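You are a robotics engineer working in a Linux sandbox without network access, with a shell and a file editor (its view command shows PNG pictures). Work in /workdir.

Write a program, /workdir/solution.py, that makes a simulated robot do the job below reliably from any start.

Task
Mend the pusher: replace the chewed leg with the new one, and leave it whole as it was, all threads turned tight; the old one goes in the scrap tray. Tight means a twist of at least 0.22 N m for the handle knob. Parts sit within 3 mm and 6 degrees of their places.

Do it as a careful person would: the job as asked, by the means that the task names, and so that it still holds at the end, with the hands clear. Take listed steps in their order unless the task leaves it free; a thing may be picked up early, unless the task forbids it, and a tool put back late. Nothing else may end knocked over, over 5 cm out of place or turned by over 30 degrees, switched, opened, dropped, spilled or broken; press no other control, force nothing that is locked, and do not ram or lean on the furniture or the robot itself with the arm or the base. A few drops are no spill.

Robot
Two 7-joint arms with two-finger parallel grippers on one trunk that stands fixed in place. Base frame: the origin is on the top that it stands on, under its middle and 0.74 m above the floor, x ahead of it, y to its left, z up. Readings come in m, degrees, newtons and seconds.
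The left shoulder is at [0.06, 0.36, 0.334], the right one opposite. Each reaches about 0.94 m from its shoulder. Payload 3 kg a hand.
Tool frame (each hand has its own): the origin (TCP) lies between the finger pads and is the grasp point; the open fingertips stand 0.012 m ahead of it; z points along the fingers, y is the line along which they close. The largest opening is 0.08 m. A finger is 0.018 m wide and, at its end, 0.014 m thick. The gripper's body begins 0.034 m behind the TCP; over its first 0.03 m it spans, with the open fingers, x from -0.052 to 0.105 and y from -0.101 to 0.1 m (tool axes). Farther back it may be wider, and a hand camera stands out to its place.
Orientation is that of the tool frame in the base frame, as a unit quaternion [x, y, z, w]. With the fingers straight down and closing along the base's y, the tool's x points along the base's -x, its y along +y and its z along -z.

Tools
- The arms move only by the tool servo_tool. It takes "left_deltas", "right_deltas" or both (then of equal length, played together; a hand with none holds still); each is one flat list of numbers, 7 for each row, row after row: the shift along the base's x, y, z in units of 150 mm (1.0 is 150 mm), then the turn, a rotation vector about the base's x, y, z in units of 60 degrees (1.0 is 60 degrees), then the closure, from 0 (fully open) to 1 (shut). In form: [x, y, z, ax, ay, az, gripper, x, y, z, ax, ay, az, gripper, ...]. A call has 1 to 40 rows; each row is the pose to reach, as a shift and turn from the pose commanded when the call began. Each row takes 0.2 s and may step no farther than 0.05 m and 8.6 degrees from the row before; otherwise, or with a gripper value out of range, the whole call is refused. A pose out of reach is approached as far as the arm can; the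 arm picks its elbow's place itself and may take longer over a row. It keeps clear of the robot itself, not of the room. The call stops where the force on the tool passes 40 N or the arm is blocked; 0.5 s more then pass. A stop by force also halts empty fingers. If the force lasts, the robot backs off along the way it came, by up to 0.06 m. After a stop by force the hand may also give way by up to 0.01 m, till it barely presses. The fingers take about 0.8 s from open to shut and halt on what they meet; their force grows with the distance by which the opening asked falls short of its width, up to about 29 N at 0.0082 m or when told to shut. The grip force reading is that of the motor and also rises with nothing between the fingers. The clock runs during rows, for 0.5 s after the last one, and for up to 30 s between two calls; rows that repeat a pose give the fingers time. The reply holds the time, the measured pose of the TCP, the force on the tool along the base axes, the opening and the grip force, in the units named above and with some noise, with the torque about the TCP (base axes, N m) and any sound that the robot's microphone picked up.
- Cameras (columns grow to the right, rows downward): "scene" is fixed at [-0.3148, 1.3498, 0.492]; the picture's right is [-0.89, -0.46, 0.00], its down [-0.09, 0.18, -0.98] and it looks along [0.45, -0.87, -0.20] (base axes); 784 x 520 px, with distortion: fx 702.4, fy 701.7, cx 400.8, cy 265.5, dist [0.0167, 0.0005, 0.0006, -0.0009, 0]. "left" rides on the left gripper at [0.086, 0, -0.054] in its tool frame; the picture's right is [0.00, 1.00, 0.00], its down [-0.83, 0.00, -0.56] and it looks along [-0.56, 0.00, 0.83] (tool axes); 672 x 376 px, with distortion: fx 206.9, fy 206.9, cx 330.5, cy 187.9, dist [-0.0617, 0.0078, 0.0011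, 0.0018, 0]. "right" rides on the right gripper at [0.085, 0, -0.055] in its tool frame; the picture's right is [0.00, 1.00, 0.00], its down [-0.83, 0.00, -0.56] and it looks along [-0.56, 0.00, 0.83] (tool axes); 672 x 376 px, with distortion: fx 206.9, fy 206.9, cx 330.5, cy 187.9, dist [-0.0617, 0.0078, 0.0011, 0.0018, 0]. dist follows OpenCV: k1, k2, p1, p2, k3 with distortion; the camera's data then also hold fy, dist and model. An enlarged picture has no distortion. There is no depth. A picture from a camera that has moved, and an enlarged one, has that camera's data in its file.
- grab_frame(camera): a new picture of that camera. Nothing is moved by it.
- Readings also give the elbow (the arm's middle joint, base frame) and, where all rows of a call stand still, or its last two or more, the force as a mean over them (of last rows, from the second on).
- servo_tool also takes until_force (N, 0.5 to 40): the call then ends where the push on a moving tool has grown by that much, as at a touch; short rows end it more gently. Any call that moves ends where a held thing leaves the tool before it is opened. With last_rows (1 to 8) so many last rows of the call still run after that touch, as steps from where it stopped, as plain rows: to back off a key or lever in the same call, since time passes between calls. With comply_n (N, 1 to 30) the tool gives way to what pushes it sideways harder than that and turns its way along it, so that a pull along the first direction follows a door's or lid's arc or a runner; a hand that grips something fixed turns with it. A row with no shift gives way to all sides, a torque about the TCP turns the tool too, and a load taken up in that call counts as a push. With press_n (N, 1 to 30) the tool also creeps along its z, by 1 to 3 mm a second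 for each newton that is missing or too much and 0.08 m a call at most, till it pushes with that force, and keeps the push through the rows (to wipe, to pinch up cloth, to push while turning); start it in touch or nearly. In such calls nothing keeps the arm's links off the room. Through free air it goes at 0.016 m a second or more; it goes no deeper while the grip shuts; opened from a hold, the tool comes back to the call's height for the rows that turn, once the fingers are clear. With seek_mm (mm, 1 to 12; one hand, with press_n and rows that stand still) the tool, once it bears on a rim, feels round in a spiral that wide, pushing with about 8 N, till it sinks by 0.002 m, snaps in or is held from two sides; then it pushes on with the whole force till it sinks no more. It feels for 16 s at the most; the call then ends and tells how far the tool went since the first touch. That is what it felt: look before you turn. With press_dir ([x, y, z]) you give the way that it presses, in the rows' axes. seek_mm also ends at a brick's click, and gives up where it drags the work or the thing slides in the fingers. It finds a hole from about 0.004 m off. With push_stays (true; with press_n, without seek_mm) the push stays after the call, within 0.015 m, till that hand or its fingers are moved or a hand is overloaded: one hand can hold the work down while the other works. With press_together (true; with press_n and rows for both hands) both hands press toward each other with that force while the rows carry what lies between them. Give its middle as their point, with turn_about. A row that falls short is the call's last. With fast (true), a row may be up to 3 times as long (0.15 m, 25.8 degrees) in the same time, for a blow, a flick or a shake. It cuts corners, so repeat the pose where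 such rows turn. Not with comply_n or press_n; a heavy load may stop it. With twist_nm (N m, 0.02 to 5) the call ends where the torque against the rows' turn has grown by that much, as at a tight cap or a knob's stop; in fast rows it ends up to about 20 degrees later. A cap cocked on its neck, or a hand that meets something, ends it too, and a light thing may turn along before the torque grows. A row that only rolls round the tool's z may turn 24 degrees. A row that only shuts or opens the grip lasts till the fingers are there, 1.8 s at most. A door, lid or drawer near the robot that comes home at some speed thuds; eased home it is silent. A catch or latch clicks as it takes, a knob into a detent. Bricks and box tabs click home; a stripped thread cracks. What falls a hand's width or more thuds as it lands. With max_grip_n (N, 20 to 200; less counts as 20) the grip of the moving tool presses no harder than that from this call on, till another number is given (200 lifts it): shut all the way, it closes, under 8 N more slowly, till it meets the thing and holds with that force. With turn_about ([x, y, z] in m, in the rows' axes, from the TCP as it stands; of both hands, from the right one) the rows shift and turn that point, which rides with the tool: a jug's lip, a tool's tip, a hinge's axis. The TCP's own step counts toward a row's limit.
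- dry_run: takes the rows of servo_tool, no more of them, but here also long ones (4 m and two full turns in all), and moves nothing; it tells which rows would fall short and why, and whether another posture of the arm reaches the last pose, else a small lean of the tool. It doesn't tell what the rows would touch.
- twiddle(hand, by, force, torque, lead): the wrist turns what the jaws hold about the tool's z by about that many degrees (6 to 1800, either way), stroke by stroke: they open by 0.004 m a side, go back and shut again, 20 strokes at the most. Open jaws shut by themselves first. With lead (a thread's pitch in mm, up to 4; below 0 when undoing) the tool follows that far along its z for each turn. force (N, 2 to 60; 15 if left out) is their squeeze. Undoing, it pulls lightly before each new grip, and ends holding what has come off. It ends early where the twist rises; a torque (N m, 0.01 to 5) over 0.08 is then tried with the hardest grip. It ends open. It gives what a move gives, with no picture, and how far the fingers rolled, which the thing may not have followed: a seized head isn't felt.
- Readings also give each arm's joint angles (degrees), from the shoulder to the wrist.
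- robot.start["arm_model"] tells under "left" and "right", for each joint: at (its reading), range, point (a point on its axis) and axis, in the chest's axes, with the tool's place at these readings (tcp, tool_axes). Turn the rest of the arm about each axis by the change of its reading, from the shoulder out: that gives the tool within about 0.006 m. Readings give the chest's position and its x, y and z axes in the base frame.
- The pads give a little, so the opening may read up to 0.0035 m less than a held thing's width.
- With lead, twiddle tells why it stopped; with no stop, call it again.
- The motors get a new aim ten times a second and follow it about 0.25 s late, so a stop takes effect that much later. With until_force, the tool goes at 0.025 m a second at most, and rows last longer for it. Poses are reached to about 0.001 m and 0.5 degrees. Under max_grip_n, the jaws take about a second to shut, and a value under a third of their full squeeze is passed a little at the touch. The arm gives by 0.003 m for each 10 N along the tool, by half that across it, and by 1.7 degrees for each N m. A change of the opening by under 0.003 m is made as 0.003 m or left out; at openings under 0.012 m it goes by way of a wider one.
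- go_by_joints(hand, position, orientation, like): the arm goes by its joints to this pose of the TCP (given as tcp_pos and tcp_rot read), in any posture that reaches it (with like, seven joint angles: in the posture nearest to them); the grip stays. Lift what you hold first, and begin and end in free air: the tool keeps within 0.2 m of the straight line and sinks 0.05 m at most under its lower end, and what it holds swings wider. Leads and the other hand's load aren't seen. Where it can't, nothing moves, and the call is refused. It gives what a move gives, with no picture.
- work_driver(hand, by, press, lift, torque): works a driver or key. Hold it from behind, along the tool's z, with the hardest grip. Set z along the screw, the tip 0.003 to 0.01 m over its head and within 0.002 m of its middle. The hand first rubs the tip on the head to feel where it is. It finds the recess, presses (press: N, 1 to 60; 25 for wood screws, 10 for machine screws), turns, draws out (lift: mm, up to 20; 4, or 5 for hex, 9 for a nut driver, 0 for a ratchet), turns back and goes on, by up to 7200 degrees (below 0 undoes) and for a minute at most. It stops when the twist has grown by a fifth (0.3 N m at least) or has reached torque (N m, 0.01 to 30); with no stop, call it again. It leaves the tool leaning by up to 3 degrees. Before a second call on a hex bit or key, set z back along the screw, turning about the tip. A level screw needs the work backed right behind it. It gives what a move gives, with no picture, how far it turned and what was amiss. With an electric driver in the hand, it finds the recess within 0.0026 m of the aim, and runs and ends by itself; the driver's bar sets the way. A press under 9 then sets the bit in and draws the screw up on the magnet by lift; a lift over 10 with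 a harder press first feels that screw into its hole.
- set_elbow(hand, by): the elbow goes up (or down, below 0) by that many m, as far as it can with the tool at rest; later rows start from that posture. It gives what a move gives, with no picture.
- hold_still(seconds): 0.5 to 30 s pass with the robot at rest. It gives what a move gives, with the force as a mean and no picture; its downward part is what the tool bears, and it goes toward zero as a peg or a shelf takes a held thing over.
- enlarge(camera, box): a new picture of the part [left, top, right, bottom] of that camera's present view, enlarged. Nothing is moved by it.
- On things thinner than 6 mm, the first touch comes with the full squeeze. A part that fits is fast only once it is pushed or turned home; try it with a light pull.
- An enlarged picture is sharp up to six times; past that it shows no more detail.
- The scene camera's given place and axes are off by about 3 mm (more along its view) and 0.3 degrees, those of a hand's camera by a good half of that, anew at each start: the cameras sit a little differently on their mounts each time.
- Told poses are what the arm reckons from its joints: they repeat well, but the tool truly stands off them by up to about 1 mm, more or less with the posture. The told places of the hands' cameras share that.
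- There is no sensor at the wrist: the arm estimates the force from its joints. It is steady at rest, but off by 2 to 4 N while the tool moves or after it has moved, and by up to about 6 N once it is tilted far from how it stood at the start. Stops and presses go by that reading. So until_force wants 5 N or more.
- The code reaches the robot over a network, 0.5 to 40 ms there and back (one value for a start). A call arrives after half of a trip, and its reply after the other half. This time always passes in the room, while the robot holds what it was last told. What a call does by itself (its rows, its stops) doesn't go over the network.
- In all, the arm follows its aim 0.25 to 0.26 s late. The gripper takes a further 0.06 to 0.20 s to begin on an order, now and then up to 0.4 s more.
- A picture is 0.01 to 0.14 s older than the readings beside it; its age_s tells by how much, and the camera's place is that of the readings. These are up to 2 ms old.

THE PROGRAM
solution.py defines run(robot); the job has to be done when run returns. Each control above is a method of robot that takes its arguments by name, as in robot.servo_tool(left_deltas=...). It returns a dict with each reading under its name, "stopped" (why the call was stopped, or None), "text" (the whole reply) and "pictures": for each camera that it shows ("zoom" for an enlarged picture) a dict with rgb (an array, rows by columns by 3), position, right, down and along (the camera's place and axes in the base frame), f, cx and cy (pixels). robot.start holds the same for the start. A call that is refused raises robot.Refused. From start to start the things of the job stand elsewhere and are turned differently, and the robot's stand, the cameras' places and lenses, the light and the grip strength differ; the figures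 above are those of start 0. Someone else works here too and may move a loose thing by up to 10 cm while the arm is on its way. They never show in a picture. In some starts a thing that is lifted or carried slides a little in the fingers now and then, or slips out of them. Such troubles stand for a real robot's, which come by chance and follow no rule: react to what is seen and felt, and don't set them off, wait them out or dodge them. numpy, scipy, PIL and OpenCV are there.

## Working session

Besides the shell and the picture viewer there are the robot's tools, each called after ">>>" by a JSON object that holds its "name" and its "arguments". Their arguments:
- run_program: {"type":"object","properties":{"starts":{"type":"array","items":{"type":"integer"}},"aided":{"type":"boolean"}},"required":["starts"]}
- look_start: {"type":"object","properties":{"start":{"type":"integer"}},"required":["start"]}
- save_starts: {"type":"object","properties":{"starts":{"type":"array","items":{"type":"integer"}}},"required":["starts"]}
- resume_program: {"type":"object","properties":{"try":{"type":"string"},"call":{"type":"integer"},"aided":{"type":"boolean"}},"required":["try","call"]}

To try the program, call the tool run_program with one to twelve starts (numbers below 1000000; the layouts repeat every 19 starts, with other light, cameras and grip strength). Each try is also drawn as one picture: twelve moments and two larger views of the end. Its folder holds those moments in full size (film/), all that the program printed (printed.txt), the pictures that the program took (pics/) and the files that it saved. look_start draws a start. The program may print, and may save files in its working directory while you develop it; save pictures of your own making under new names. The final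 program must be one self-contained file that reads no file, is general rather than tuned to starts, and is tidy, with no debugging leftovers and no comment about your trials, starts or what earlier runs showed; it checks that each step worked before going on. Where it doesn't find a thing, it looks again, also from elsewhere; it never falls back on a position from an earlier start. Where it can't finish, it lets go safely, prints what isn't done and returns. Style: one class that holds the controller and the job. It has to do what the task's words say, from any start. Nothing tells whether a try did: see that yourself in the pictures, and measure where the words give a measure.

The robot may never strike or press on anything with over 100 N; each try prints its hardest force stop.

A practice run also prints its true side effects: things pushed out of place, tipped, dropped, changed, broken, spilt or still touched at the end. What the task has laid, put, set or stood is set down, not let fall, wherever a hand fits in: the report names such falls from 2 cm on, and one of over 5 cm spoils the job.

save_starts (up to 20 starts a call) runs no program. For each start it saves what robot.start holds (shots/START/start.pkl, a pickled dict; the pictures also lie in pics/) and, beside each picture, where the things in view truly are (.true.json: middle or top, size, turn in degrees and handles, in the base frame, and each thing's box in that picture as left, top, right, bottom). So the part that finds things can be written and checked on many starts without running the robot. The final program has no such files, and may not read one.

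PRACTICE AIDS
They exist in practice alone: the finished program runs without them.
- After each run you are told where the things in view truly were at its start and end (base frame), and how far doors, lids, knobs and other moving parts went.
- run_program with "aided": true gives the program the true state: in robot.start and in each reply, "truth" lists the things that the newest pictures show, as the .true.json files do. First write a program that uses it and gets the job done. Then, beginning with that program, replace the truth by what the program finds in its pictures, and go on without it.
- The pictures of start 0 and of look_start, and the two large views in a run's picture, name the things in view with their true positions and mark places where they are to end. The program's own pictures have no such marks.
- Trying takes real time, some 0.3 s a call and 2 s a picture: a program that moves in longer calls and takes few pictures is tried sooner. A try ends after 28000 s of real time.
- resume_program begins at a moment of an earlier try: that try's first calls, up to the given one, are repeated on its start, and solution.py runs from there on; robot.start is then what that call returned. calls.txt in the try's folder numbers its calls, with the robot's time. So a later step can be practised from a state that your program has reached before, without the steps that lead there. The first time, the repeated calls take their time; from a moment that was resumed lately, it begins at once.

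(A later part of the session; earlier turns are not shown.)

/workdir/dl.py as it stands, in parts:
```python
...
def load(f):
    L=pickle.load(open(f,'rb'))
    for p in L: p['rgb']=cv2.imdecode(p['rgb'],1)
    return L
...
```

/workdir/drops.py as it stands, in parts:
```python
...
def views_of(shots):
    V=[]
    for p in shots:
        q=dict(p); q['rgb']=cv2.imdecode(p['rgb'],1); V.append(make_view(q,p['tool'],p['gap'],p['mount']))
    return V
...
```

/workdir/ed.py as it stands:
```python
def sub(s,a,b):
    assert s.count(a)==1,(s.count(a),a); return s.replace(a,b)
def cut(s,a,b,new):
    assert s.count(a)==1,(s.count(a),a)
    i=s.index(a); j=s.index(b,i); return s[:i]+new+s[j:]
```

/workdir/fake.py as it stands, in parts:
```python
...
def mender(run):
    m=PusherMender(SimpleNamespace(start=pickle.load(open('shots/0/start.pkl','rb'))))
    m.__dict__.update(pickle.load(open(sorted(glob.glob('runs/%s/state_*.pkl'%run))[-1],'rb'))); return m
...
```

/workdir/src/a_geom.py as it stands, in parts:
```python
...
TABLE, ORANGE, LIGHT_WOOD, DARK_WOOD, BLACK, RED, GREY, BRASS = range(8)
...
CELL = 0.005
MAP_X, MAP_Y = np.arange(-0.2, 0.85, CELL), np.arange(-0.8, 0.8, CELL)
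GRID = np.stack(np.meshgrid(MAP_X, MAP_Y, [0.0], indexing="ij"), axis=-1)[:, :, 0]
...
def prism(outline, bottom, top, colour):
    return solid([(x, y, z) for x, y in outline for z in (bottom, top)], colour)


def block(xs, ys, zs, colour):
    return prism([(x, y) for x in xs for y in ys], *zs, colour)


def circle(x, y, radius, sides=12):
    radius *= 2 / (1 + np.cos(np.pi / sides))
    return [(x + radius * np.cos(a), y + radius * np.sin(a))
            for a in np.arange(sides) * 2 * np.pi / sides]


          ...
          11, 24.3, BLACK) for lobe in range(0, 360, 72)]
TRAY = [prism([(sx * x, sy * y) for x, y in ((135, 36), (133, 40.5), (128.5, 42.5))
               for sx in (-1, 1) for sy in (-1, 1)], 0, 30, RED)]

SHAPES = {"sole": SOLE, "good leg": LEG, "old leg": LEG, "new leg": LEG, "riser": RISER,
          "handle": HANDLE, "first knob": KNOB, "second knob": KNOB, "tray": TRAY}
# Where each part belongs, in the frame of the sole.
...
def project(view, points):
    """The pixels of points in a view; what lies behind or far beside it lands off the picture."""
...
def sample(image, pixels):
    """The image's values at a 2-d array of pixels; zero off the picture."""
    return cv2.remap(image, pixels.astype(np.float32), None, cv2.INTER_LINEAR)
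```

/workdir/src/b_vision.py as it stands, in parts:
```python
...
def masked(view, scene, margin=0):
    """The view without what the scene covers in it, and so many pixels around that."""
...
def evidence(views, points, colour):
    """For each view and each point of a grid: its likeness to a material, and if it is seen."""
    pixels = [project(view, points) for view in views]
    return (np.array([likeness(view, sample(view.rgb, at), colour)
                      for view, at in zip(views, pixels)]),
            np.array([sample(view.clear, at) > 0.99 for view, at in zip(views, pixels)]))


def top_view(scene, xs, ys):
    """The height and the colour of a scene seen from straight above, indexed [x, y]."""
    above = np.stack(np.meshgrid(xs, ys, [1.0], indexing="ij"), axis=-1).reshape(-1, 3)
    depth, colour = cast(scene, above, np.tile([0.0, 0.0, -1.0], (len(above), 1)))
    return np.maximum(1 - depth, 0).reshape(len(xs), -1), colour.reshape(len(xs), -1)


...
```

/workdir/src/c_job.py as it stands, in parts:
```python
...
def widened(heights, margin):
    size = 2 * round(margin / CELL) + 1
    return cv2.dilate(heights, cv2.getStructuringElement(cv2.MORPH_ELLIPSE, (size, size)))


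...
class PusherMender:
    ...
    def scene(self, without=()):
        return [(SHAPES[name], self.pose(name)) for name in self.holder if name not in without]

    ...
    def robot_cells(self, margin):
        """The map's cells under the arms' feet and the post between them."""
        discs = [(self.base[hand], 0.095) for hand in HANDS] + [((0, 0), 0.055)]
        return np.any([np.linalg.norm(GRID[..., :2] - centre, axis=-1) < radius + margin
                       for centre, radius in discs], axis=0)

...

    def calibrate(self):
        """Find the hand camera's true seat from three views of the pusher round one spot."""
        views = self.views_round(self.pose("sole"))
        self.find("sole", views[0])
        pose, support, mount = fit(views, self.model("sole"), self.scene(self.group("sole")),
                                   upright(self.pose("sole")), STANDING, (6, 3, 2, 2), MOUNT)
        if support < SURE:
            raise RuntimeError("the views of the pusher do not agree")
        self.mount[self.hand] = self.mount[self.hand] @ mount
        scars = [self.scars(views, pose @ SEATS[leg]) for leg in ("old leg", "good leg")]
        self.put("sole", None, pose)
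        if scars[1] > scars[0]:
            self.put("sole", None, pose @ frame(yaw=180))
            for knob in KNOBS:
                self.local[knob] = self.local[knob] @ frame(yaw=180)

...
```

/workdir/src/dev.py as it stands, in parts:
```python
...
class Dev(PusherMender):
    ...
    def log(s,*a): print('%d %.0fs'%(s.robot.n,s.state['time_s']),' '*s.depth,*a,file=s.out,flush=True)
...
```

```bash
cd /workdir && cat src/dev.py; cat fake.py drops.py t7.py t8.py t9.py ed.py lg.sh mv.sh; cat tmp/e12.py
```

```text
# ======== development harness (not part of the final program) ========
import pickle, traceback, time, functools
np.set_printoptions(precision=4, suppress=True, linewidth=200)
TN={"sole":"pusher sole","good leg":"leg","new leg":"leg","old leg":"chewed leg","riser":"riser","handle":"pusher handle","first knob":"handle knob","second knob":"handle knob","tray":"scrap tray"}
TC={"sole":(0,0,0.0385),"good leg":(0,0.005,0.0215),"new leg":(0,0.005,0.0215),"old leg":(0,0.005,0.0215),"riser":(0,0,0.013),"handle":(0,0,0.038),"first knob":(0,0,0.0125),"second knob":(0,0,0.0125),"tray":(0,0,0.015)}
STOP=False
class Spy:
    def __init__(s,robot,log): s._r=robot; s._log=log; s.n=0; s.start=robot.start; s.Refused=robot.Refused; s.truth=None; s.pic=None
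    def __getattr__(s,name):
        f=getattr(s._r,name)
        def g(**k):
            s.n+=1
            try: r=f(**k)
            except s._r.Refused as e: s._log('REFUSED',name,e); raise
            if name=='dry_run':
                if 'fall short' in r['text']: s._log('dry:',r['text'][r['text'].find('(row'):][:150])
            elif name in('grab_frame','enlarge'): s.truth=r.get('truth'); s.pic=r['pictures']
            elif r.get('stopped'):
                h='left' if 'left_deltas' in k else 'right'
                s._log('stop:',r['stopped'][:70],np.array(r[h+'_tcp_pos']),'F',r[h+'_contact_force'],'Tz',r[h+'_ft_torque'][2])
            return r
        return g
class Dev(PusherMender):
    def __init__(s,robot):
        s.out=open('log.txt','w'); s.mv=open('moves.txt','w'); s.depth=0; s.shots=[]
        super().__init__(Spy(robot,s.log))
    def log(s,*a): print('%d %.0fs'%(s.robot.n,s.state['time_s']),' '*s.depth,*a,file=s.out,flush=True)
    def err(s,name,pose):
        T=[t for t in (s.robot.truth or []) if t['name']==TN[name]]
        if not T: return ''
        c=carry(pose,np.array(TC[name])); t=min(T,key=lambda t:np.linalg.norm(t['centre']-c))
        e=(c-t['centre'])@pose[:3,:3]*1000; m=72 if name in KNOBS else 180
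        return 'err %.1f %.1f %.1f %.1f tilt %s'%(*e,(heading(pose)-t['yaw']+m/2)%m-m/2,t.get('tilt'))
    def look(s):
        v=super().look(); p=dict(s.robot.pic[s.hand]); p['rgb']=cv2.imencode('.png',np.ascontiguousarray(p['rgb']))[1]
        p.update(call=s.robot.n,hand=s.hand,tool=s.tool(s.hand),gap=s.reading('finger_gap'),mount=s.mount[s.hand],truth=s.robot.truth,poses={n:s.pose(n) for n in s.holder},holder=dict(s.holder),fits=[])
        s.shots.append(p); return v
    def best_fit(s,views,name,guesses,slack,reaches):
        pose,sup=super().best_fit(views,name,guesses,slack,reaches); o=offset(s.pose(name),pose)
        s.log('fit %s/%s n%d sup %.2f d %.1f %.1f %.1f | %.1f %.1f %.1f'%(name,s.holder[name],len(guesses),sup,*o[:3]*1000,*np.degrees(o[3:])),s.err(name,pose))
        s.shots[-1]['fits'].append((name,pose,sup,slack,s.pose(name),{n:s.pose(n) for n in s.holder},s.group(name)))
        return pose,sup
    def servo(s,poses,openings=None,**o):
        a=s.aim[s.hand]; t0=s.state['time_s']
        try: return super().servo(poses,openings,**o)
        finally:
            t=s.tool(s.hand); e=offset(poses[-1],t); g=poses[-1]
            print('%d %.0fs %s n%d %.1fs'%(s.robot.n,s.state['time_s'],s.hand[0],len(poses),s.state['time_s']-t0),'to',g[:3,3],'%.1f'%heading(g),'err',np.round(e[:3]*1000,1),np.round(np.degrees(e[3:]),1),'gap',s.reading('finger_gap'),'F',s.reading('contact_force'),'Tz',s.reading('ft_torque')[2],'q',np.round(s.reading('joint angles')).astype(int),o,s.state['stopped'] or '',file=s.mv,flush=True)
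            if np.linalg.norm(e[:3])>0.004 and not o: print(s.state['text'][:600],file=s.mv,flush=True)
    def stroke(s,knob,facing,sense):
        u=s.unwound[knob]; r=super().stroke(knob,facing,sense)
        p=s.shots[-1]; f=p['fits'][-1]; o=offset(f[5]['sole']@SEATS[knob],f[1])
        s.log('< stroke %s u %.0f rise %.1f (%.1f) yaw %.1f turned %.0f %s gap %s'%(knob,u,o[2]*1000,u/288,np.degrees(o[5])%72,s.unwound[knob]-u,r,s.reading('finger_gap')))
        return r
    def recover(s):
        if STOP: raise ValueError('stop at first setback')
        super().recover()
    def save(s,tag):
        pickle.dump({k:getattr(s,k) for k in ('aim','opening','mount','parked','hand','holder','local','bare','clutter','unwound','taken')},open('state_%d.pkl'%s.robot.n,'wb'))
def traced(name,args=True,res=False,q=False):
    f=getattr(Dev,name)
    @functools.wraps(f)
    def g(s,*a,**k):
        txt=' '.join(x for x in a if isinstance(x,str))
        if args: s.log('>',name,txt,s.hand[0])
        s.depth+=1
        try: r=f(s,*a,**k)
        except RuntimeError as e:
            if s.depth==1: s.log('SETBACK',e)
            raise
        finally: s.depth-=1
        if res: s.log('<',name,txt,('%s cost %.1f goal %s %.0f'%(s.hand,r.cost,r.goal[:2,3].round(3),heading(r.goal)) if hasattr(r,'cost') else np.round(np.array(r,float),4) if r is not None else None),*(['gap',s.reading('finger_gap'),s.reading('grip_force'),'z',s.tool(s.hand)[2,3],'q',np.round(s.reading('joint angles')).astype(int)] if q else []))
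        return r
    setattr(Dev,name,g)
for n in ('survey','calibrate','unscrew','tighten','take_off','hunt','scrap','assemble','move_pusher','overview','peek','unload','recover','insert','pick','set_down'): traced(n)
for n in ('choose','scars','cramped','reach_knob'): traced(n,False,True)
for n in ('lower','firm_turn','grasp'): traced(n,False,True,True)
def run(robot):
    m=Dev(robot); t=time.process_time()
    try: m.mend()
    except Exception: m.log(traceback.format_exc()); print('FAILED',traceback.format_exc()[-300:])
    m.log('end cpu %.0f'%(time.process_time()-t)); m.save('end')
    pickle.dump(m.shots,open('log.pkl','wb'))
# offline mender with a saved state
import os; os.environ['OMP_NUM_THREADS']='1'; os.environ['OPENBLAS_NUM_THREADS']='1'
import pickle,glob,time,sys
exec(open('/workdir/src/a_geom.py').read()+open('/workdir/src/b_vision.py').read()+open('/workdir/src/c_job.py').read())
np.set_printoptions(precision=3,suppress=True,linewidth=200)
def mender(run):
    m=PusherMender(SimpleNamespace(start=pickle.load(open('shots/0/start.pkl','rb'))))
    m.__dict__.update(pickle.load(open(sorted(glob.glob('runs/%s/state_*.pkl'%run))[-1],'rb'))); return m
def draw(m,paths,load=None,grip=None,k=4):
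    h=m.heights(m.group(load) if load else ()); im=cv2.applyColorMap(np.uint8(np.clip(h/0.13,0,1)*255),cv2.COLORMAP_BONE); im[(h==0)&m.bare]=(40,60,40)
    im=cv2.resize(im,None,fx=k,fy=k,interpolation=cv2.INTER_NEAREST)
    P=lambda p:(int(((p[1]-MAP_Y[0])/CELL+.5)*k),int(((p[0]-MAP_X[0])/CELL+.5)*k))
    for poses in paths:
        for p in poses:
            cv2.circle(im,P(p[:3,3]),2,(0,255,255),-1)
            if load:
                q=p@np.linalg.inv(grip); c=int(np.clip(q[2,3]/0.1,0,1)*255)
                cv2.line(im,*[P(x) for x in carry(q,np.array([(-.11,0,0),(.11,0,0)]))],(255-c,80,c),1)
    return im[::-1,::-1][20*k:-10*k,50*k:-60*k]
from fake import *
def views_of(shots):
    V=[]
    for p in shots:
        q=dict(p); q['rgb']=cv2.imdecode(p['rgb'],1); V.append(make_view(q,p['tool'],p['gap'],p['mount']))
    return V
def cases(pre='034'):
    for r in sorted(glob.glob('runs/%s_*'%pre)):
        S=[s for s in pickle.load(open(r+'/log.pkl','rb')) if 'drop' in s]
        for i in range(0,len(S),3): yield r[5:],S[i:i+3]
if __name__=='__main__':
    T=[]
    for r,S in cases():
        if (r[9:],S[0]['drop']) in [('13','old leg'),('13','handle'),('17','handle'),('5','handle'),('2','new leg'),('6','first knob'),('11','first knob'),('5','second knob')]:
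            T.append(cv2.imdecode(S[1]['rgb'],1)[:,100:570,::-1])
    cv2.imwrite('tmp/s.png',np.vstack([np.hstack(T[:4]),np.hstack(T[4:8])]))
from drops import *
TN={"new leg":"leg","old leg":"chewed leg","riser":"riser","handle":"pusher handle","first knob":"handle knob","second knob":"handle knob"}
TC={"new leg":(0,0.005,0.0215),"old leg":(0,0.005,0.0215),"riser":(0,0,0.013),"handle":(0,0,0.038),"first knob":(0,0,0.0125),"second knob":(0,0,0.0125)}
LOOSE=(0.01,0.01,0.01,0.3,0.15,0.15)
def one(c):
    r,S=c; name=S[0]['drop']; V=views_of(S); P=S[0]['poses']; t0=time.time()
    others=[(SHAPES[n],P[n]) for n in P if n!=name]; c=P[name][:3,3]*(1,1,0)
    m=mender(r); m.holder=dict.fromkeys(P); m.local=dict(P); m.clutter*=0
    ceil=m.bare*(widened(m.heights([name],robot=False),0.03)+(0.04 if name in KNOBS else 0.09))*(np.linalg.norm(GRID-c,axis=-1)<0.3)
    G=search_fallen(V,SHAPES[name],others,ceil); t1=time.time()
    kn=name in KNOBS
    R=[fit(V,[(SHAPES[name],np.eye(4))],others,g@frame(yaw=y),LOOSE if not kn else (0.01,0.01,0.01,0.3,0.3,0.5),(7,4,3,2))[:2] for g in G for y in ((0,36) if kn else (0,))]
    R=[(p,s-50*max(0,-0.002-min(carry(p,q.corners)[:,2].min() for q in SHAPES[name]))) for p,s in R]
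    R.sort(key=lambda x:-x[1]); pose,sup=R[0]
    ce=carry(pose,np.array(TC[name])); T=[t for s in S for t in s['truth'] if t['name']==TN[name]]
    t=min(T,key=lambda t:np.linalg.norm(t['centre']-ce)); tl=lambda p:np.degrees(np.arccos(p[2,2]))
    return (r,name,pose),'%s %s sup %.2f err %s tilt %.0f/%s  next %s  t %.1f %.1f'%(r[9:],name,sup,np.round((ce-t['centre'])*1000),tl(pose),t.get('tilt'),' '.join('%.2f@%.0f'%(s,tl(p)) for p,s in R[1:5]),t1-t0,time.time()-t1)
if __name__=='__main__':
    from multiprocessing import Pool
    C=[c for c in cases() if len(sys.argv)<2 or sys.argv[1] in c[1][0]['drop']]; O=[]
    for o,l in Pool(2).imap(one,C): print(l,flush=True); O.append(o)
    pickle.dump(O,open('tmp/t7.pkl','wb'))
from drops import *
O={(r,n):p for r,n,p in pickle.load(open('tmp/t7.pkl','rb'))}
rows=[]
for r,S in cases():
    n=S[0]['drop']
    if r[9:]+n[0] in sys.argv[1:]:
        V=views_of(S); T=[]
        for v,s in zip(V,S):
            im=v.rgb[...,::-1].astype(np.uint8).copy()
            cv2.circle(im,project(v,O[r,n][:3,3]).astype(int).tolist(),14,(0,0,255),1)
            cv2.circle(im,project(v,S[0]['poses'][n][:3,3]).astype(int).tolist(),3,(255,0,0),-1)
            for t in S[0]['truth']+S[1]['truth']+S[2]['truth']:
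                if t['name']=='handle knob': cv2.circle(im,project(v,np.array(t['centre'])).astype(int).tolist(),18,(0,255,0),1)
            T.append(im[:320,40:630])
        rows.append(np.hstack(T))
cv2.imwrite('tmp/s.png',np.vstack(rows))
from drops import *
T=[]
for r in ('034_start12','034_start13','034_start2','034_start6'):
    m=mender(r); im=np.zeros(m.bare.shape+(3,),np.uint8); im[m.bare]=(60,110,60); im[...,2]=np.clip(m.clutter/0.1,0,1)*255
    S=pickle.load(open('runs/%s/log.pkl'%r,'rb'))
    im=cv2.resize(im,None,fx=3,fy=3,interpolation=cv2.INTER_NEAREST)
    for t in {t['name']+str(np.round(t['centre'],2)):t for s in S[:6] for t in s['truth'] if t['name'] in('clamp knob','spacer','feather')}.values():
        cv2.circle(im,(int(((t['centre'][1]-MAP_Y[0])/CELL+.5)*3),int(((t['centre'][0]-MAP_X[0])/CELL+.5)*3)),10 if 'knob' in t['name'] else 2,(255,255,255),1)
    T.append(im[::-1,::-1][60:-60,30:-130])
cv2.imwrite('tmp/s.png',np.vstack([np.hstack(T[:2]),np.hstack(T[2:])]))
def sub(s,a,b):
    assert s.count(a)==1,(s.count(a),a); return s.replace(a,b)
def cut(s,a,b,new):
    assert s.count(a)==1,(s.count(a),a)
    i=s.index(a); j=s.index(b,i); return s[:i]+new+s[j:]
#!/bin/bash
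# lg.sh run from to : trace lines of calls from..to
grep -v "^ \|^Trace\|^$" /workdir/runs/$1/log.txt | awk -v a=${2:-0} -v b=${3:-99999} '$1>=a && $1<=b' | sed 's/ tilt 0$//; s/stopped in row \([0-9]*\) ([a-z]* hand): /r\1 /; s/the force on the tool changed by as[ a-z]*/touch /' | cut -c1-${W:-150}
#!/bin/bash
grep "^[0-9]* [0-9]*s [lr] " /workdir/runs/$1/moves.txt | awk -v a=${2:-0} -v b=${3:-99999} '$1>=a && $1<=b' | sed 's/stopped in row \([0-9]*\) ([a-z]* hand): /r\1 /; s/the force on the tool changed by as[ a-z]*/touch /; s/  */ /g' | cut -c1-${W:-230}

class Exp(Dev):
    row=None
    def servo(s,poses,openings=None,**o):
        if s.row is not None and s.held() and len(poses)>3 and not o:
            name=s.held(); k=min(s.row,len(poses)-1) if s.row>=0 else max(0,len(poses)+s.row); s.row=None
            s.dropz=(poses[k]@s.local[name])[2,3]; s.dropd=np.linalg.norm((poses[k]@s.local[name])[:2,3]-(s.pose('sole')@SEATS[name])[:2,3]); s.dropk=k
            s.put(name,None,upright(poses[k]@s.local[name]))
            n=min(len(poses),k+3); Dev.servo(s,poses[:n],[0]*max(k-1,0)+[GRIPS[name].width+0.006]*(n-max(k-1,0)))
            raise ZeroDivisionError
        return Dev.servo(s,poses,openings,**o)
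    def drop(s,name,row,step):
        s.want=row
        try: step()
        except ZeroDivisionError:
            s.opening[s.hand]=0.08; s.rise(0.2); s.untwist(); s.views_round(s.pose(name))
            for p in s.shots[-3:]: p['drop']=name
            T=[t for t in s.robot.truth if t['name']==TN[name]]
            t=min(T,key=lambda t:np.linalg.norm(t['centre'][:2]-s.pose(name)[:2,3])) if T else None
            print(name,'call',s.robot.n,'row',s.dropk,'z %.0f d %.0f ->'%(s.dropz*1000,s.dropd*1000),t and (np.round(1000*carry(np.linalg.inv(s.pose('sole')),np.array(t['centre']))),'yaw %.0f'%wrap(t['yaw']-heading(s.pose('sole'))),t.get('tilt')),flush=True)
            if t: s.put(name,None,frame(*t['centre'][:2],0,t['yaw']))
    def set_down(s,name,goal,onto=None):
        s.row,s.want=s.want,None; Dev.set_down(s,name,goal,onto)
    def peek(s,name,goal):
        Dev.peek(s,name,goal)
    def insert(s,name,goal):
        s.row,s.want=s.want,None; Dev.insert(s,name,goal)
    def mend(s):
        s.want=None; s.survey(); rng=np.random.default_rng(int(abs(s.pose('sole')[0,3])*1e6))
        for hand in (s.hand, HANDS[s.hand == "left"]):
            s.use(hand); s.attempt(s.calibrate)
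        for k in KNOBS: s.drop(k,int(rng.integers(1,6)),lambda:s.take_off(k))
        m=rng.integers(3)
        if m==0: s.drop('handle',int(rng.integers(1,6)),lambda:s.take_off('handle'))
        else: s.take_off('handle')
        if m==1: s.drop('riser',int(rng.integers(1,6)),lambda:s.take_off('riser'))
        else: s.take_off('riser')
        s.drop('old leg',int(rng.integers(1,6)),lambda:s.scrap('old leg'))
        s.drop('new leg',-int(rng.integers(1,5)),lambda:s.assemble('new leg'))
        for b in BARS[::1]:
            if (b=='handle')!=(m==0) or m==2: s.drop(b,-int(rng.integers(1,5)),lambda:s.assemble(b))
def run(robot):
    m=Exp(robot)
    try: m.mend()
    except Exception: m.log(traceback.format_exc()); print('FAILED',traceback.format_exc()[-80:])
    m.save('end'); pickle.dump(m.shots,open('log.pkl','wb'))
```

View /workdir/start0/pics/000_scene.png

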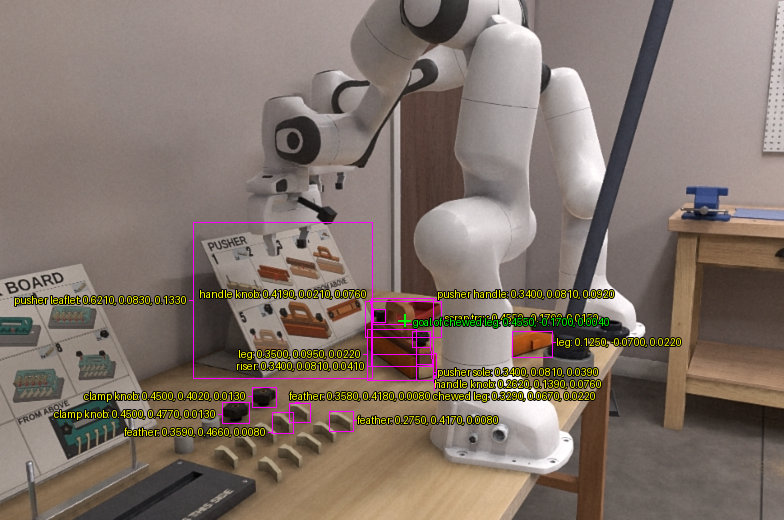

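View /workdir/tmp/s.png

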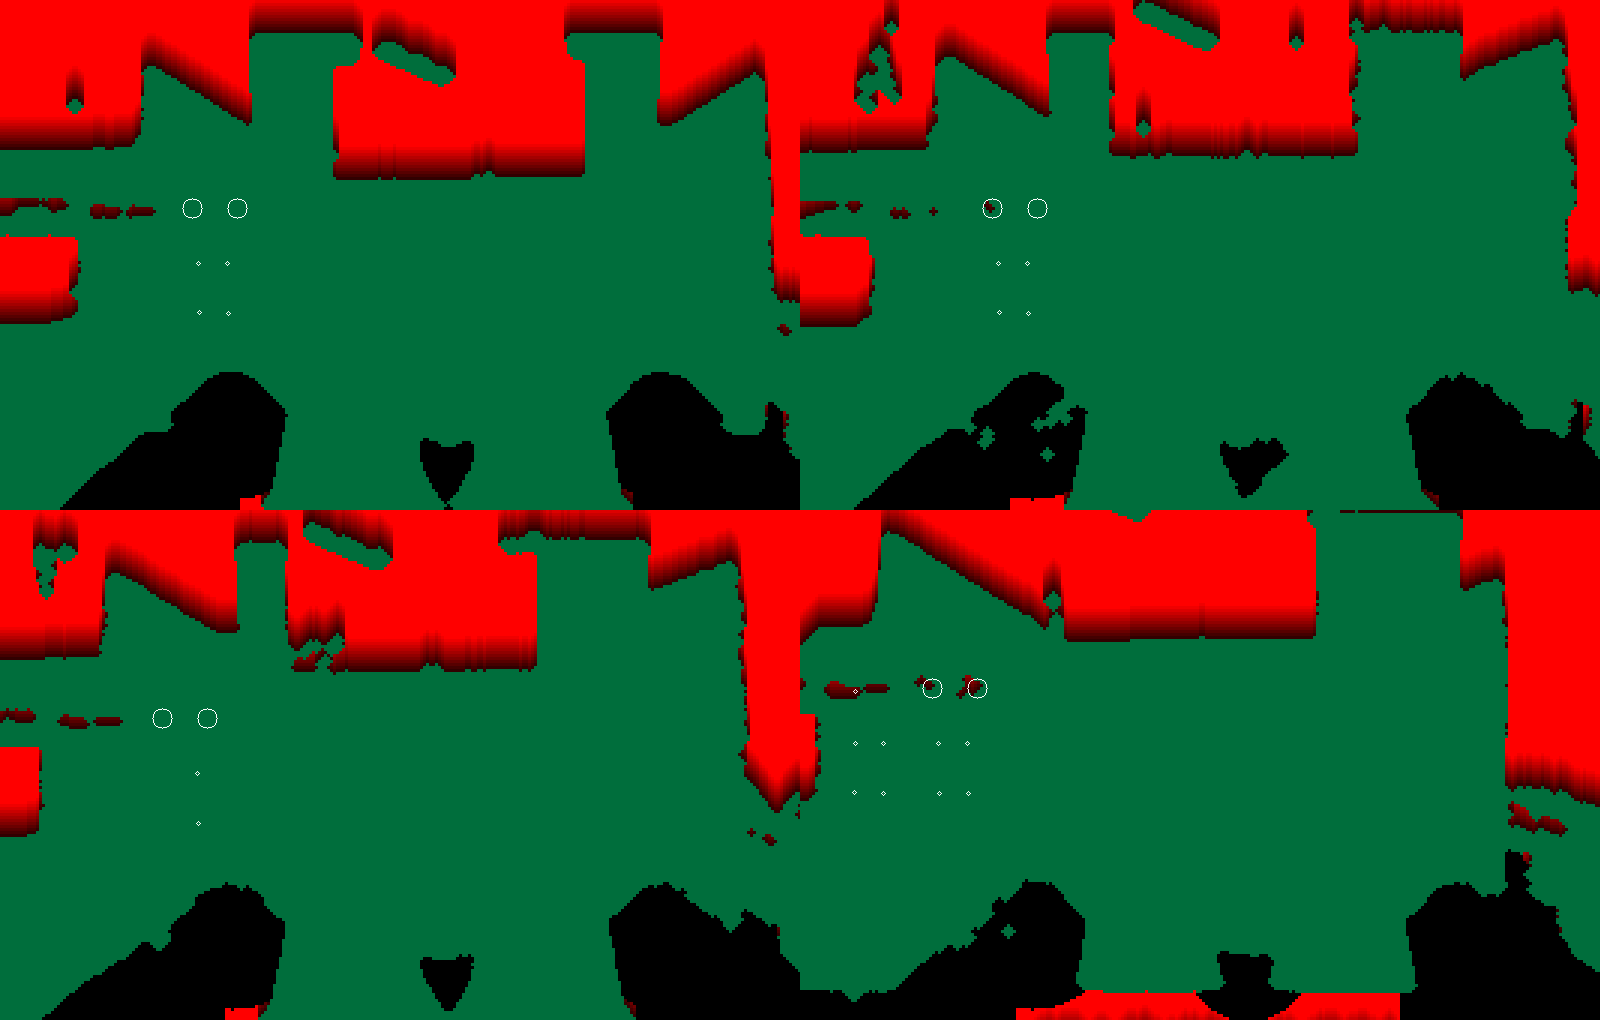

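```bash
cd /workdir && cat > t10.py <<'E'
from drops import *
r=sys.argv[1]
S=pickle.load(open('runs/%s/log.pkl'%r,'rb'))[:4]; V=views_of(S)
T=[v.rgb[...,::-1].astype(np.uint8) for v in V]
cv2.imwrite('tmp/s.png',np.vstack([np.hstack(T[:2]),np.hstack(T[2:])]))
for s in S: print(s['hand'],s['tool'][:3,3])
E
python t10.py 034_start12; python - <<'E'
import json,glob
for i in range(19):
    T={}
    for f in glob.glob('/workdir/shots/%d/**/*.true.json'%i,recursive=True):
        j=json.load(open(f)); j=j if isinstance(j,list) else j.get('things',j)
        for t in j:
            if t['name'] in('clamp knob','feather'): T[t['name']+str(t.get('centre'))]=t
    ck=[t['centre'][:2] for t in T.values() if t['name']=='clamp knob']; fe=[t['centre'][:2] for t in T.values() if t['name']=='feather']
    print(i,ck,min(fe,key=lambda c:c[1]) if fe else None, min(fe,key=lambda c:c[0]) if fe else None)
E
```

```text
right [ 0.38 -0.19  0.36]
right [ 0.38 -0.19  0.36]
right [0.379 0.171 0.361]
right [0.38 0.17 0.36]
0 [[0.45, 0.402], [0.45, 0.477]] [0.275, 0.417] [0.275, 0.417]
1 [[0.35, 0.527], [0.35, 0.452]] [0.259, 0.516] [0.259, 0.516]
2 [[0.4, 0.402], [0.4, 0.477]] [0.225, 0.417] [0.225, 0.417]
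3 [[0.45, 0.402], [0.45, 0.477]] [0.358, 0.418] [0.358, 0.418]
4 [[0.45, 0.402], [0.45, 0.477]] [0.358, 0.418] [0.358, 0.418]
5 [[0.45, 0.402], [0.45, 0.477]] [0.358, 0.418] [0.358, 0.418]
6 [[0.45, 0.452], [0.45, 0.527]] [0.358, 0.468] [0.358, 0.468]
7 [] None None
8 [[0.4, 0.352], [0.4, 0.427]] [0.308, 0.368] [0.308, 0.368]
9 [] None None
10 [[0.45, 0.402], [0.45, 0.477]] [0.358, 0.418] [0.358, 0.418]
11 [[0.4, 0.402], [0.4, 0.477]] [0.308, 0.418] [0.308, 0.418]
12 [[0.4, 0.427], [0.4, 0.352]] [0.308, 0.461] [0.308, 0.461]
13 [[0.4, 0.352], [0.4, 0.427]] None None
14 [[0.4, 0.452], [0.4, 0.527]] None None
15 [] [0.275, 0.417] [0.275, 0.417]
16 [[0.45, 0.377], [0.45, 0.302]] [0.358, 0.318] [0.358, 0.411]
17 [[0.45, 0.377]] [0.358, 0.411] [0.358, 0.505]
18 [[0.4, 0.452], [0.4, 0.527]] [0.308, 0.468] [0.308, 0.468]
```

View /workdir/tmp/s.png

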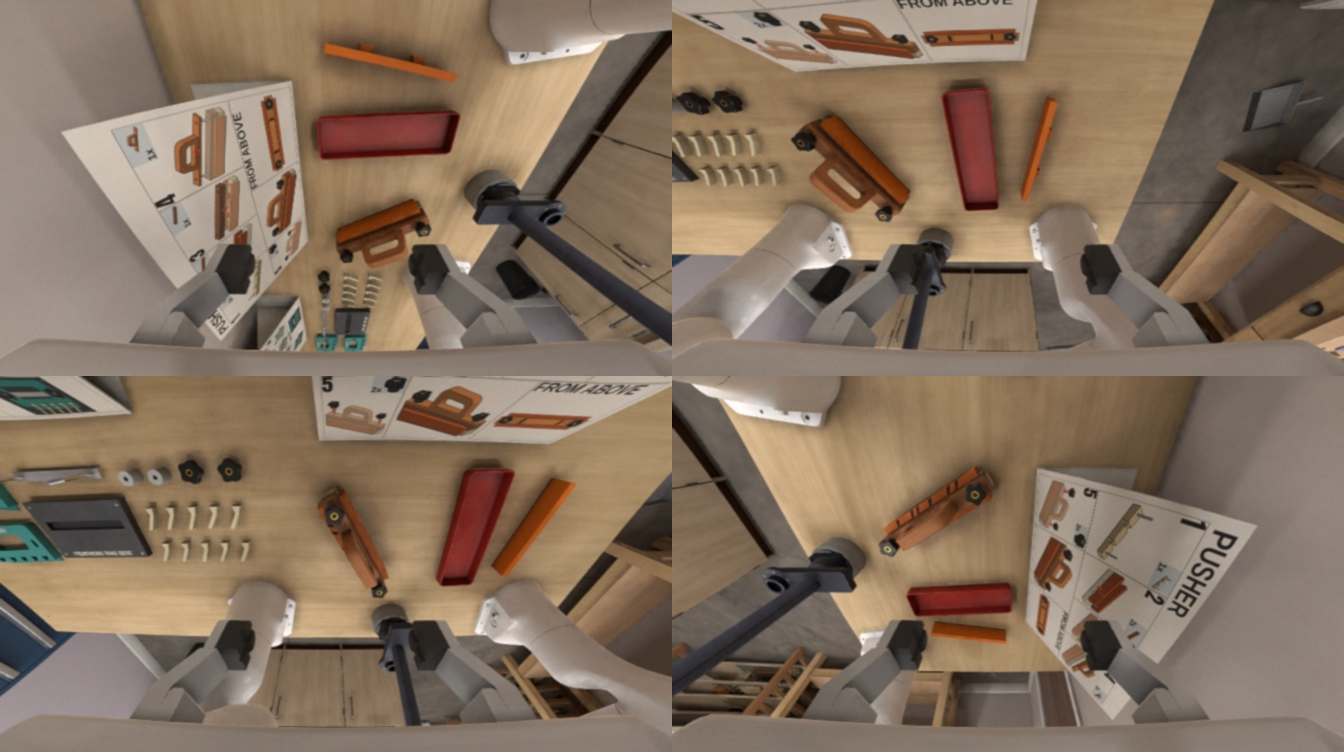

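```bash
cd /workdir && cat > t9.py <<'E'
from drops import *
def map_table(self, views):
    views=[masked(view, self.scene(), 3) for view in views]
    beside = widened(np.float32(top_view(self.scene(), MAP_X, MAP_Y)[0]), 0.05) > 0
    bare=np.ones(GRID.shape[:2],bool)
    for z in (0,0.016):
        P=GRID+(0,0,z)
        match, seen = evidence(views, P, TABLE)
        rough=np.array([sample(cv2.morphologyEx(np.log(v.rgb[...,1]+8),cv2.MORPH_GRADIENT,np.ones((3,3))),project(v,P)) for v in views])
        bare&=((match*seen>0.5)&(rough<THR)).any(axis=0)|(beside&~seen.any(axis=0))
    self.raw=bare
    lab,n=ndimage.label(~bare); size=np.bincount(lab.ravel())
    bare=bare|(size[lab]<3)
    self.bare = ndimage.binary_opening(bare, iterations=2)
    row = np.arange(len(MAP_X))[:, None]
    last_bare = np.maximum.accumulate(np.where(self.bare, row, -1), axis=0)
    slope = np.minimum(0.012 + 1.5 * CELL * (row - last_bare), 0.28)
    self.clutter = np.float32(slope * (~self.bare & (last_bare >= 0) & ~self.robot_cells(0.05)))
THR=float(sys.argv[1])
T=[]
for r in sys.argv[2:]:
    m=mender(r); S=pickle.load(open('runs/%s/log.pkl'%r,'rb')); P=S[4]['poses']
    m.holder=dict.fromkeys(P); m.local=dict(P)
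    map_table(m,views_of(S[:4]))
    im=np.zeros(m.bare.shape+(3,),np.uint8); im[m.bare]=(60,110,60); im[...,2]=np.clip(m.clutter/0.1,0,1)*255; im[~m.raw,0]=160
    im[top_view(m.scene(),MAP_X,MAP_Y)[0]>0]=(0,200,200)
    im=cv2.resize(im,None,fx=2,fy=2,interpolation=cv2.INTER_NEAREST)
    for t in {t['name']+str(np.round(t['centre'],2)):t for s in S[:6] for t in s['truth'] if t['name'] in('clamp knob','spacer','feather')}.values():
        cv2.circle(im,(int(((t['centre'][1]-MAP_Y[0])/CELL+.5)*2),int(((t['centre'][0]-MAP_X[0])/CELL+.5)*2)),7 if 'knob' in t['name'] else 1,(255,255,255),1)
    T.append(im[::-1,::-1][60:-40,40:-110])
cv2.imwrite('tmp/s.png',np.vstack([np.hstack(T[i:i+3]) for i in range(0,len(T),3)]))
E
ls runs | grep "^03[14]" | tr '\n' ' '; python t9.py 0.12 031_start1 031_start9 031_start14 031_start3 031_start7 031_start8 031_start10 031_start12 031_start16 031_start17 031_start37 031_start42
```

```text
031_start1 031_start10 031_start12 031_start14 031_start16 031_start17 031_start3 031_start37 031_start42 031_start7 031_start8 031_start9 034_start10 034_start11 034_start12 034_start13 034_start16 034_start17 034_start2 034_start5 034_start6 034_start8 
```

View /workdir/tmp/s.png

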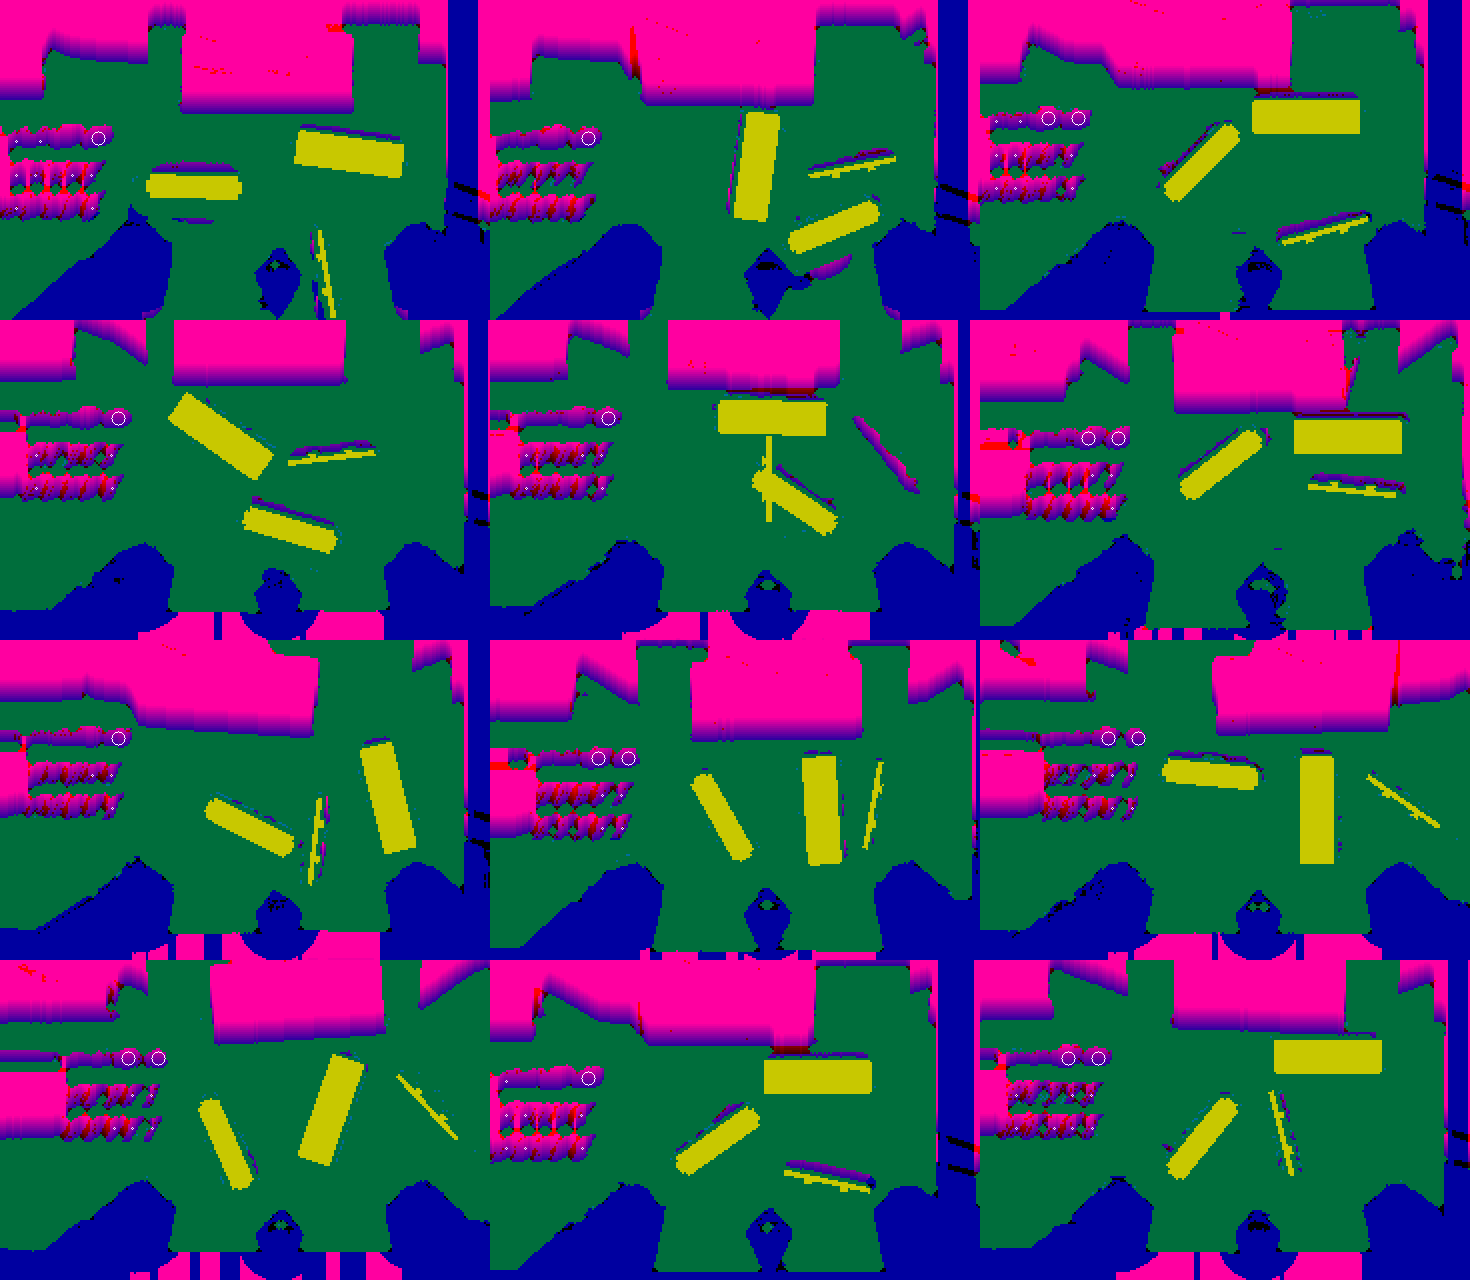

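```bash
cd /workdir && cp src/c_job.py tmp/c_job_034.py && cp src/a_geom.py tmp/a_geom_034.py && cp src/b_vision.py tmp/b_vision_034.py && python - <<'E'
from ed import *
s=open('src/a_geom.py').read()
s=cut(s,'TRAY = [prism','\nSHAPES =','''TRAY = [block((-132, 132), (-40, 40), (0, 4), RED)] + [
    prism([(sx * x, sy * y) for x, y in outline for sx in xs for sy in ys], 0, 30, RED)
    for side in (-1, 1) for outline, xs, ys in (
        ([(132, 39.5), (128.5, 42.5)], (-1, 1), [side]),
        ([(135, 36), (133, 40.5), (132, 40.5)], [side], (-1, 1)))]
''')
open('src/a_geom.py','w').write(s)
s=open('src/b_vision.py').read()
s=sub(s,'''def top_view(''','''def plain_table(views, points):
    """Where a grid of points shows the table's colour, free of any edge, in at least one view."""
    match, seen = evidence(views, points, TABLE)
    contrast = [sample(cv2.morphologyEx(np.log(view.rgb[..., 1] + 8), cv2.MORPH_GRADIENT,
                                        np.ones((3, 3))), project(view, points)) for view in views]
    return ((match * seen > 0.5) & (np.array(contrast) < 0.12)).any(axis=0)


def top_view(''')
open('src/b_vision.py','w').write(s)
s=open('src/c_job.py').read()
s=cut(s,'    def map_table(','    def calibrate(','''    def map_table(self, views):
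        """Mark the bare table; take small things on it as low, large ones as rising slopes."""
        views = [masked(view, self.scene(), 3) for view in views]
        match, seen = evidence(views, GRID, TABLE)
        apart = CELL * ndimage.distance_transform_edt(top_view(self.scene(), MAP_X, MAP_Y)[0] == 0)
        wide = (match * seen > 0.5).any(axis=0) | ((apart < 0.05) & ~seen.any(axis=0))
        wide = ndimage.binary_opening(ndimage.binary_closing(wide), iterations=2)
        row = np.arange(len(MAP_X))[:, None]
        last_bare = np.maximum.accumulate(np.where(wide, row, -1), axis=0)
        slope = np.minimum(0.012 + 1.5 * CELL * (row - last_bare), 0.28)
        small = ndimage.binary_opening(~plain_table(views, GRID + (0, 0, 0.016)), np.ones((2, 2)))
        self.bare = ndimage.binary_opening(wide & ~(small & (apart > 0.04)), iterations=2)
        self.clutter = np.float32(np.where(wide, 0.025, slope)
                                  * (~self.bare & (last_bare >= 0) & ~self.robot_cells(0.05)))

''')
open('src/c_job.py','w').write(s)
E
python - <<'E'
import re
s=open('/workdir/t9.py').read()
i=s.index('def map_table'); j=s.index('T=[]')
s=s[:i]+s[j:]
s=s.replace('sys.argv[2:]','sys.argv[1:]').replace('map_table(m,views_of(S[:4]))','m.map_table(views_of(S[:4]))').replace('; im[~m.raw,0]=160','')
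open('/workdir/t9.py','w').write(s)
E
python t9.py 031_start1 031_start9 031_start14 031_start3 034_start13 031_start8 031_start10 031_start12 031_start16 031_start17 031_start37 031_start42; cat t1.py | head -30
```

```text
from vl import *
for f in logs():
    L=load(f); P=truth_poses(L); S=[V(p) for i,p in enumerate(L[:6]) if i%3]
    out=f[-10:-8]; known=[]
    for name,scene,sym in (('sole',PUSHER,180),('tray',[(TRAY,frame())],180),('new leg',[(LEG,frame())],360)):
        t=time.time(); C=search(S,scene,(-0.05,-0.5),(0.6,0.4),np.arange(0,180,5),3); t1=time.time()-t
        R=[fit(S,scene,known,c,ON,(6,3,2))[:2] for c in C]
        if name=='new leg': R=[r if np.linalg.norm((r[0]-known[0][1])[:2,3])>0.06 else (r[0],-r[1]) for r in R]
        b=max(R,key=lambda r:r[1]); known+=[(s,b[0]@q) for s,q in scene]
        out+=' %s %s %s'%(name[:4],err(P[name],b[0],180),np.round([r[1] for r in R],2))
    print(out,'%.1f %.1f'%(t1,time.time()-t-t1),flush=True)
```

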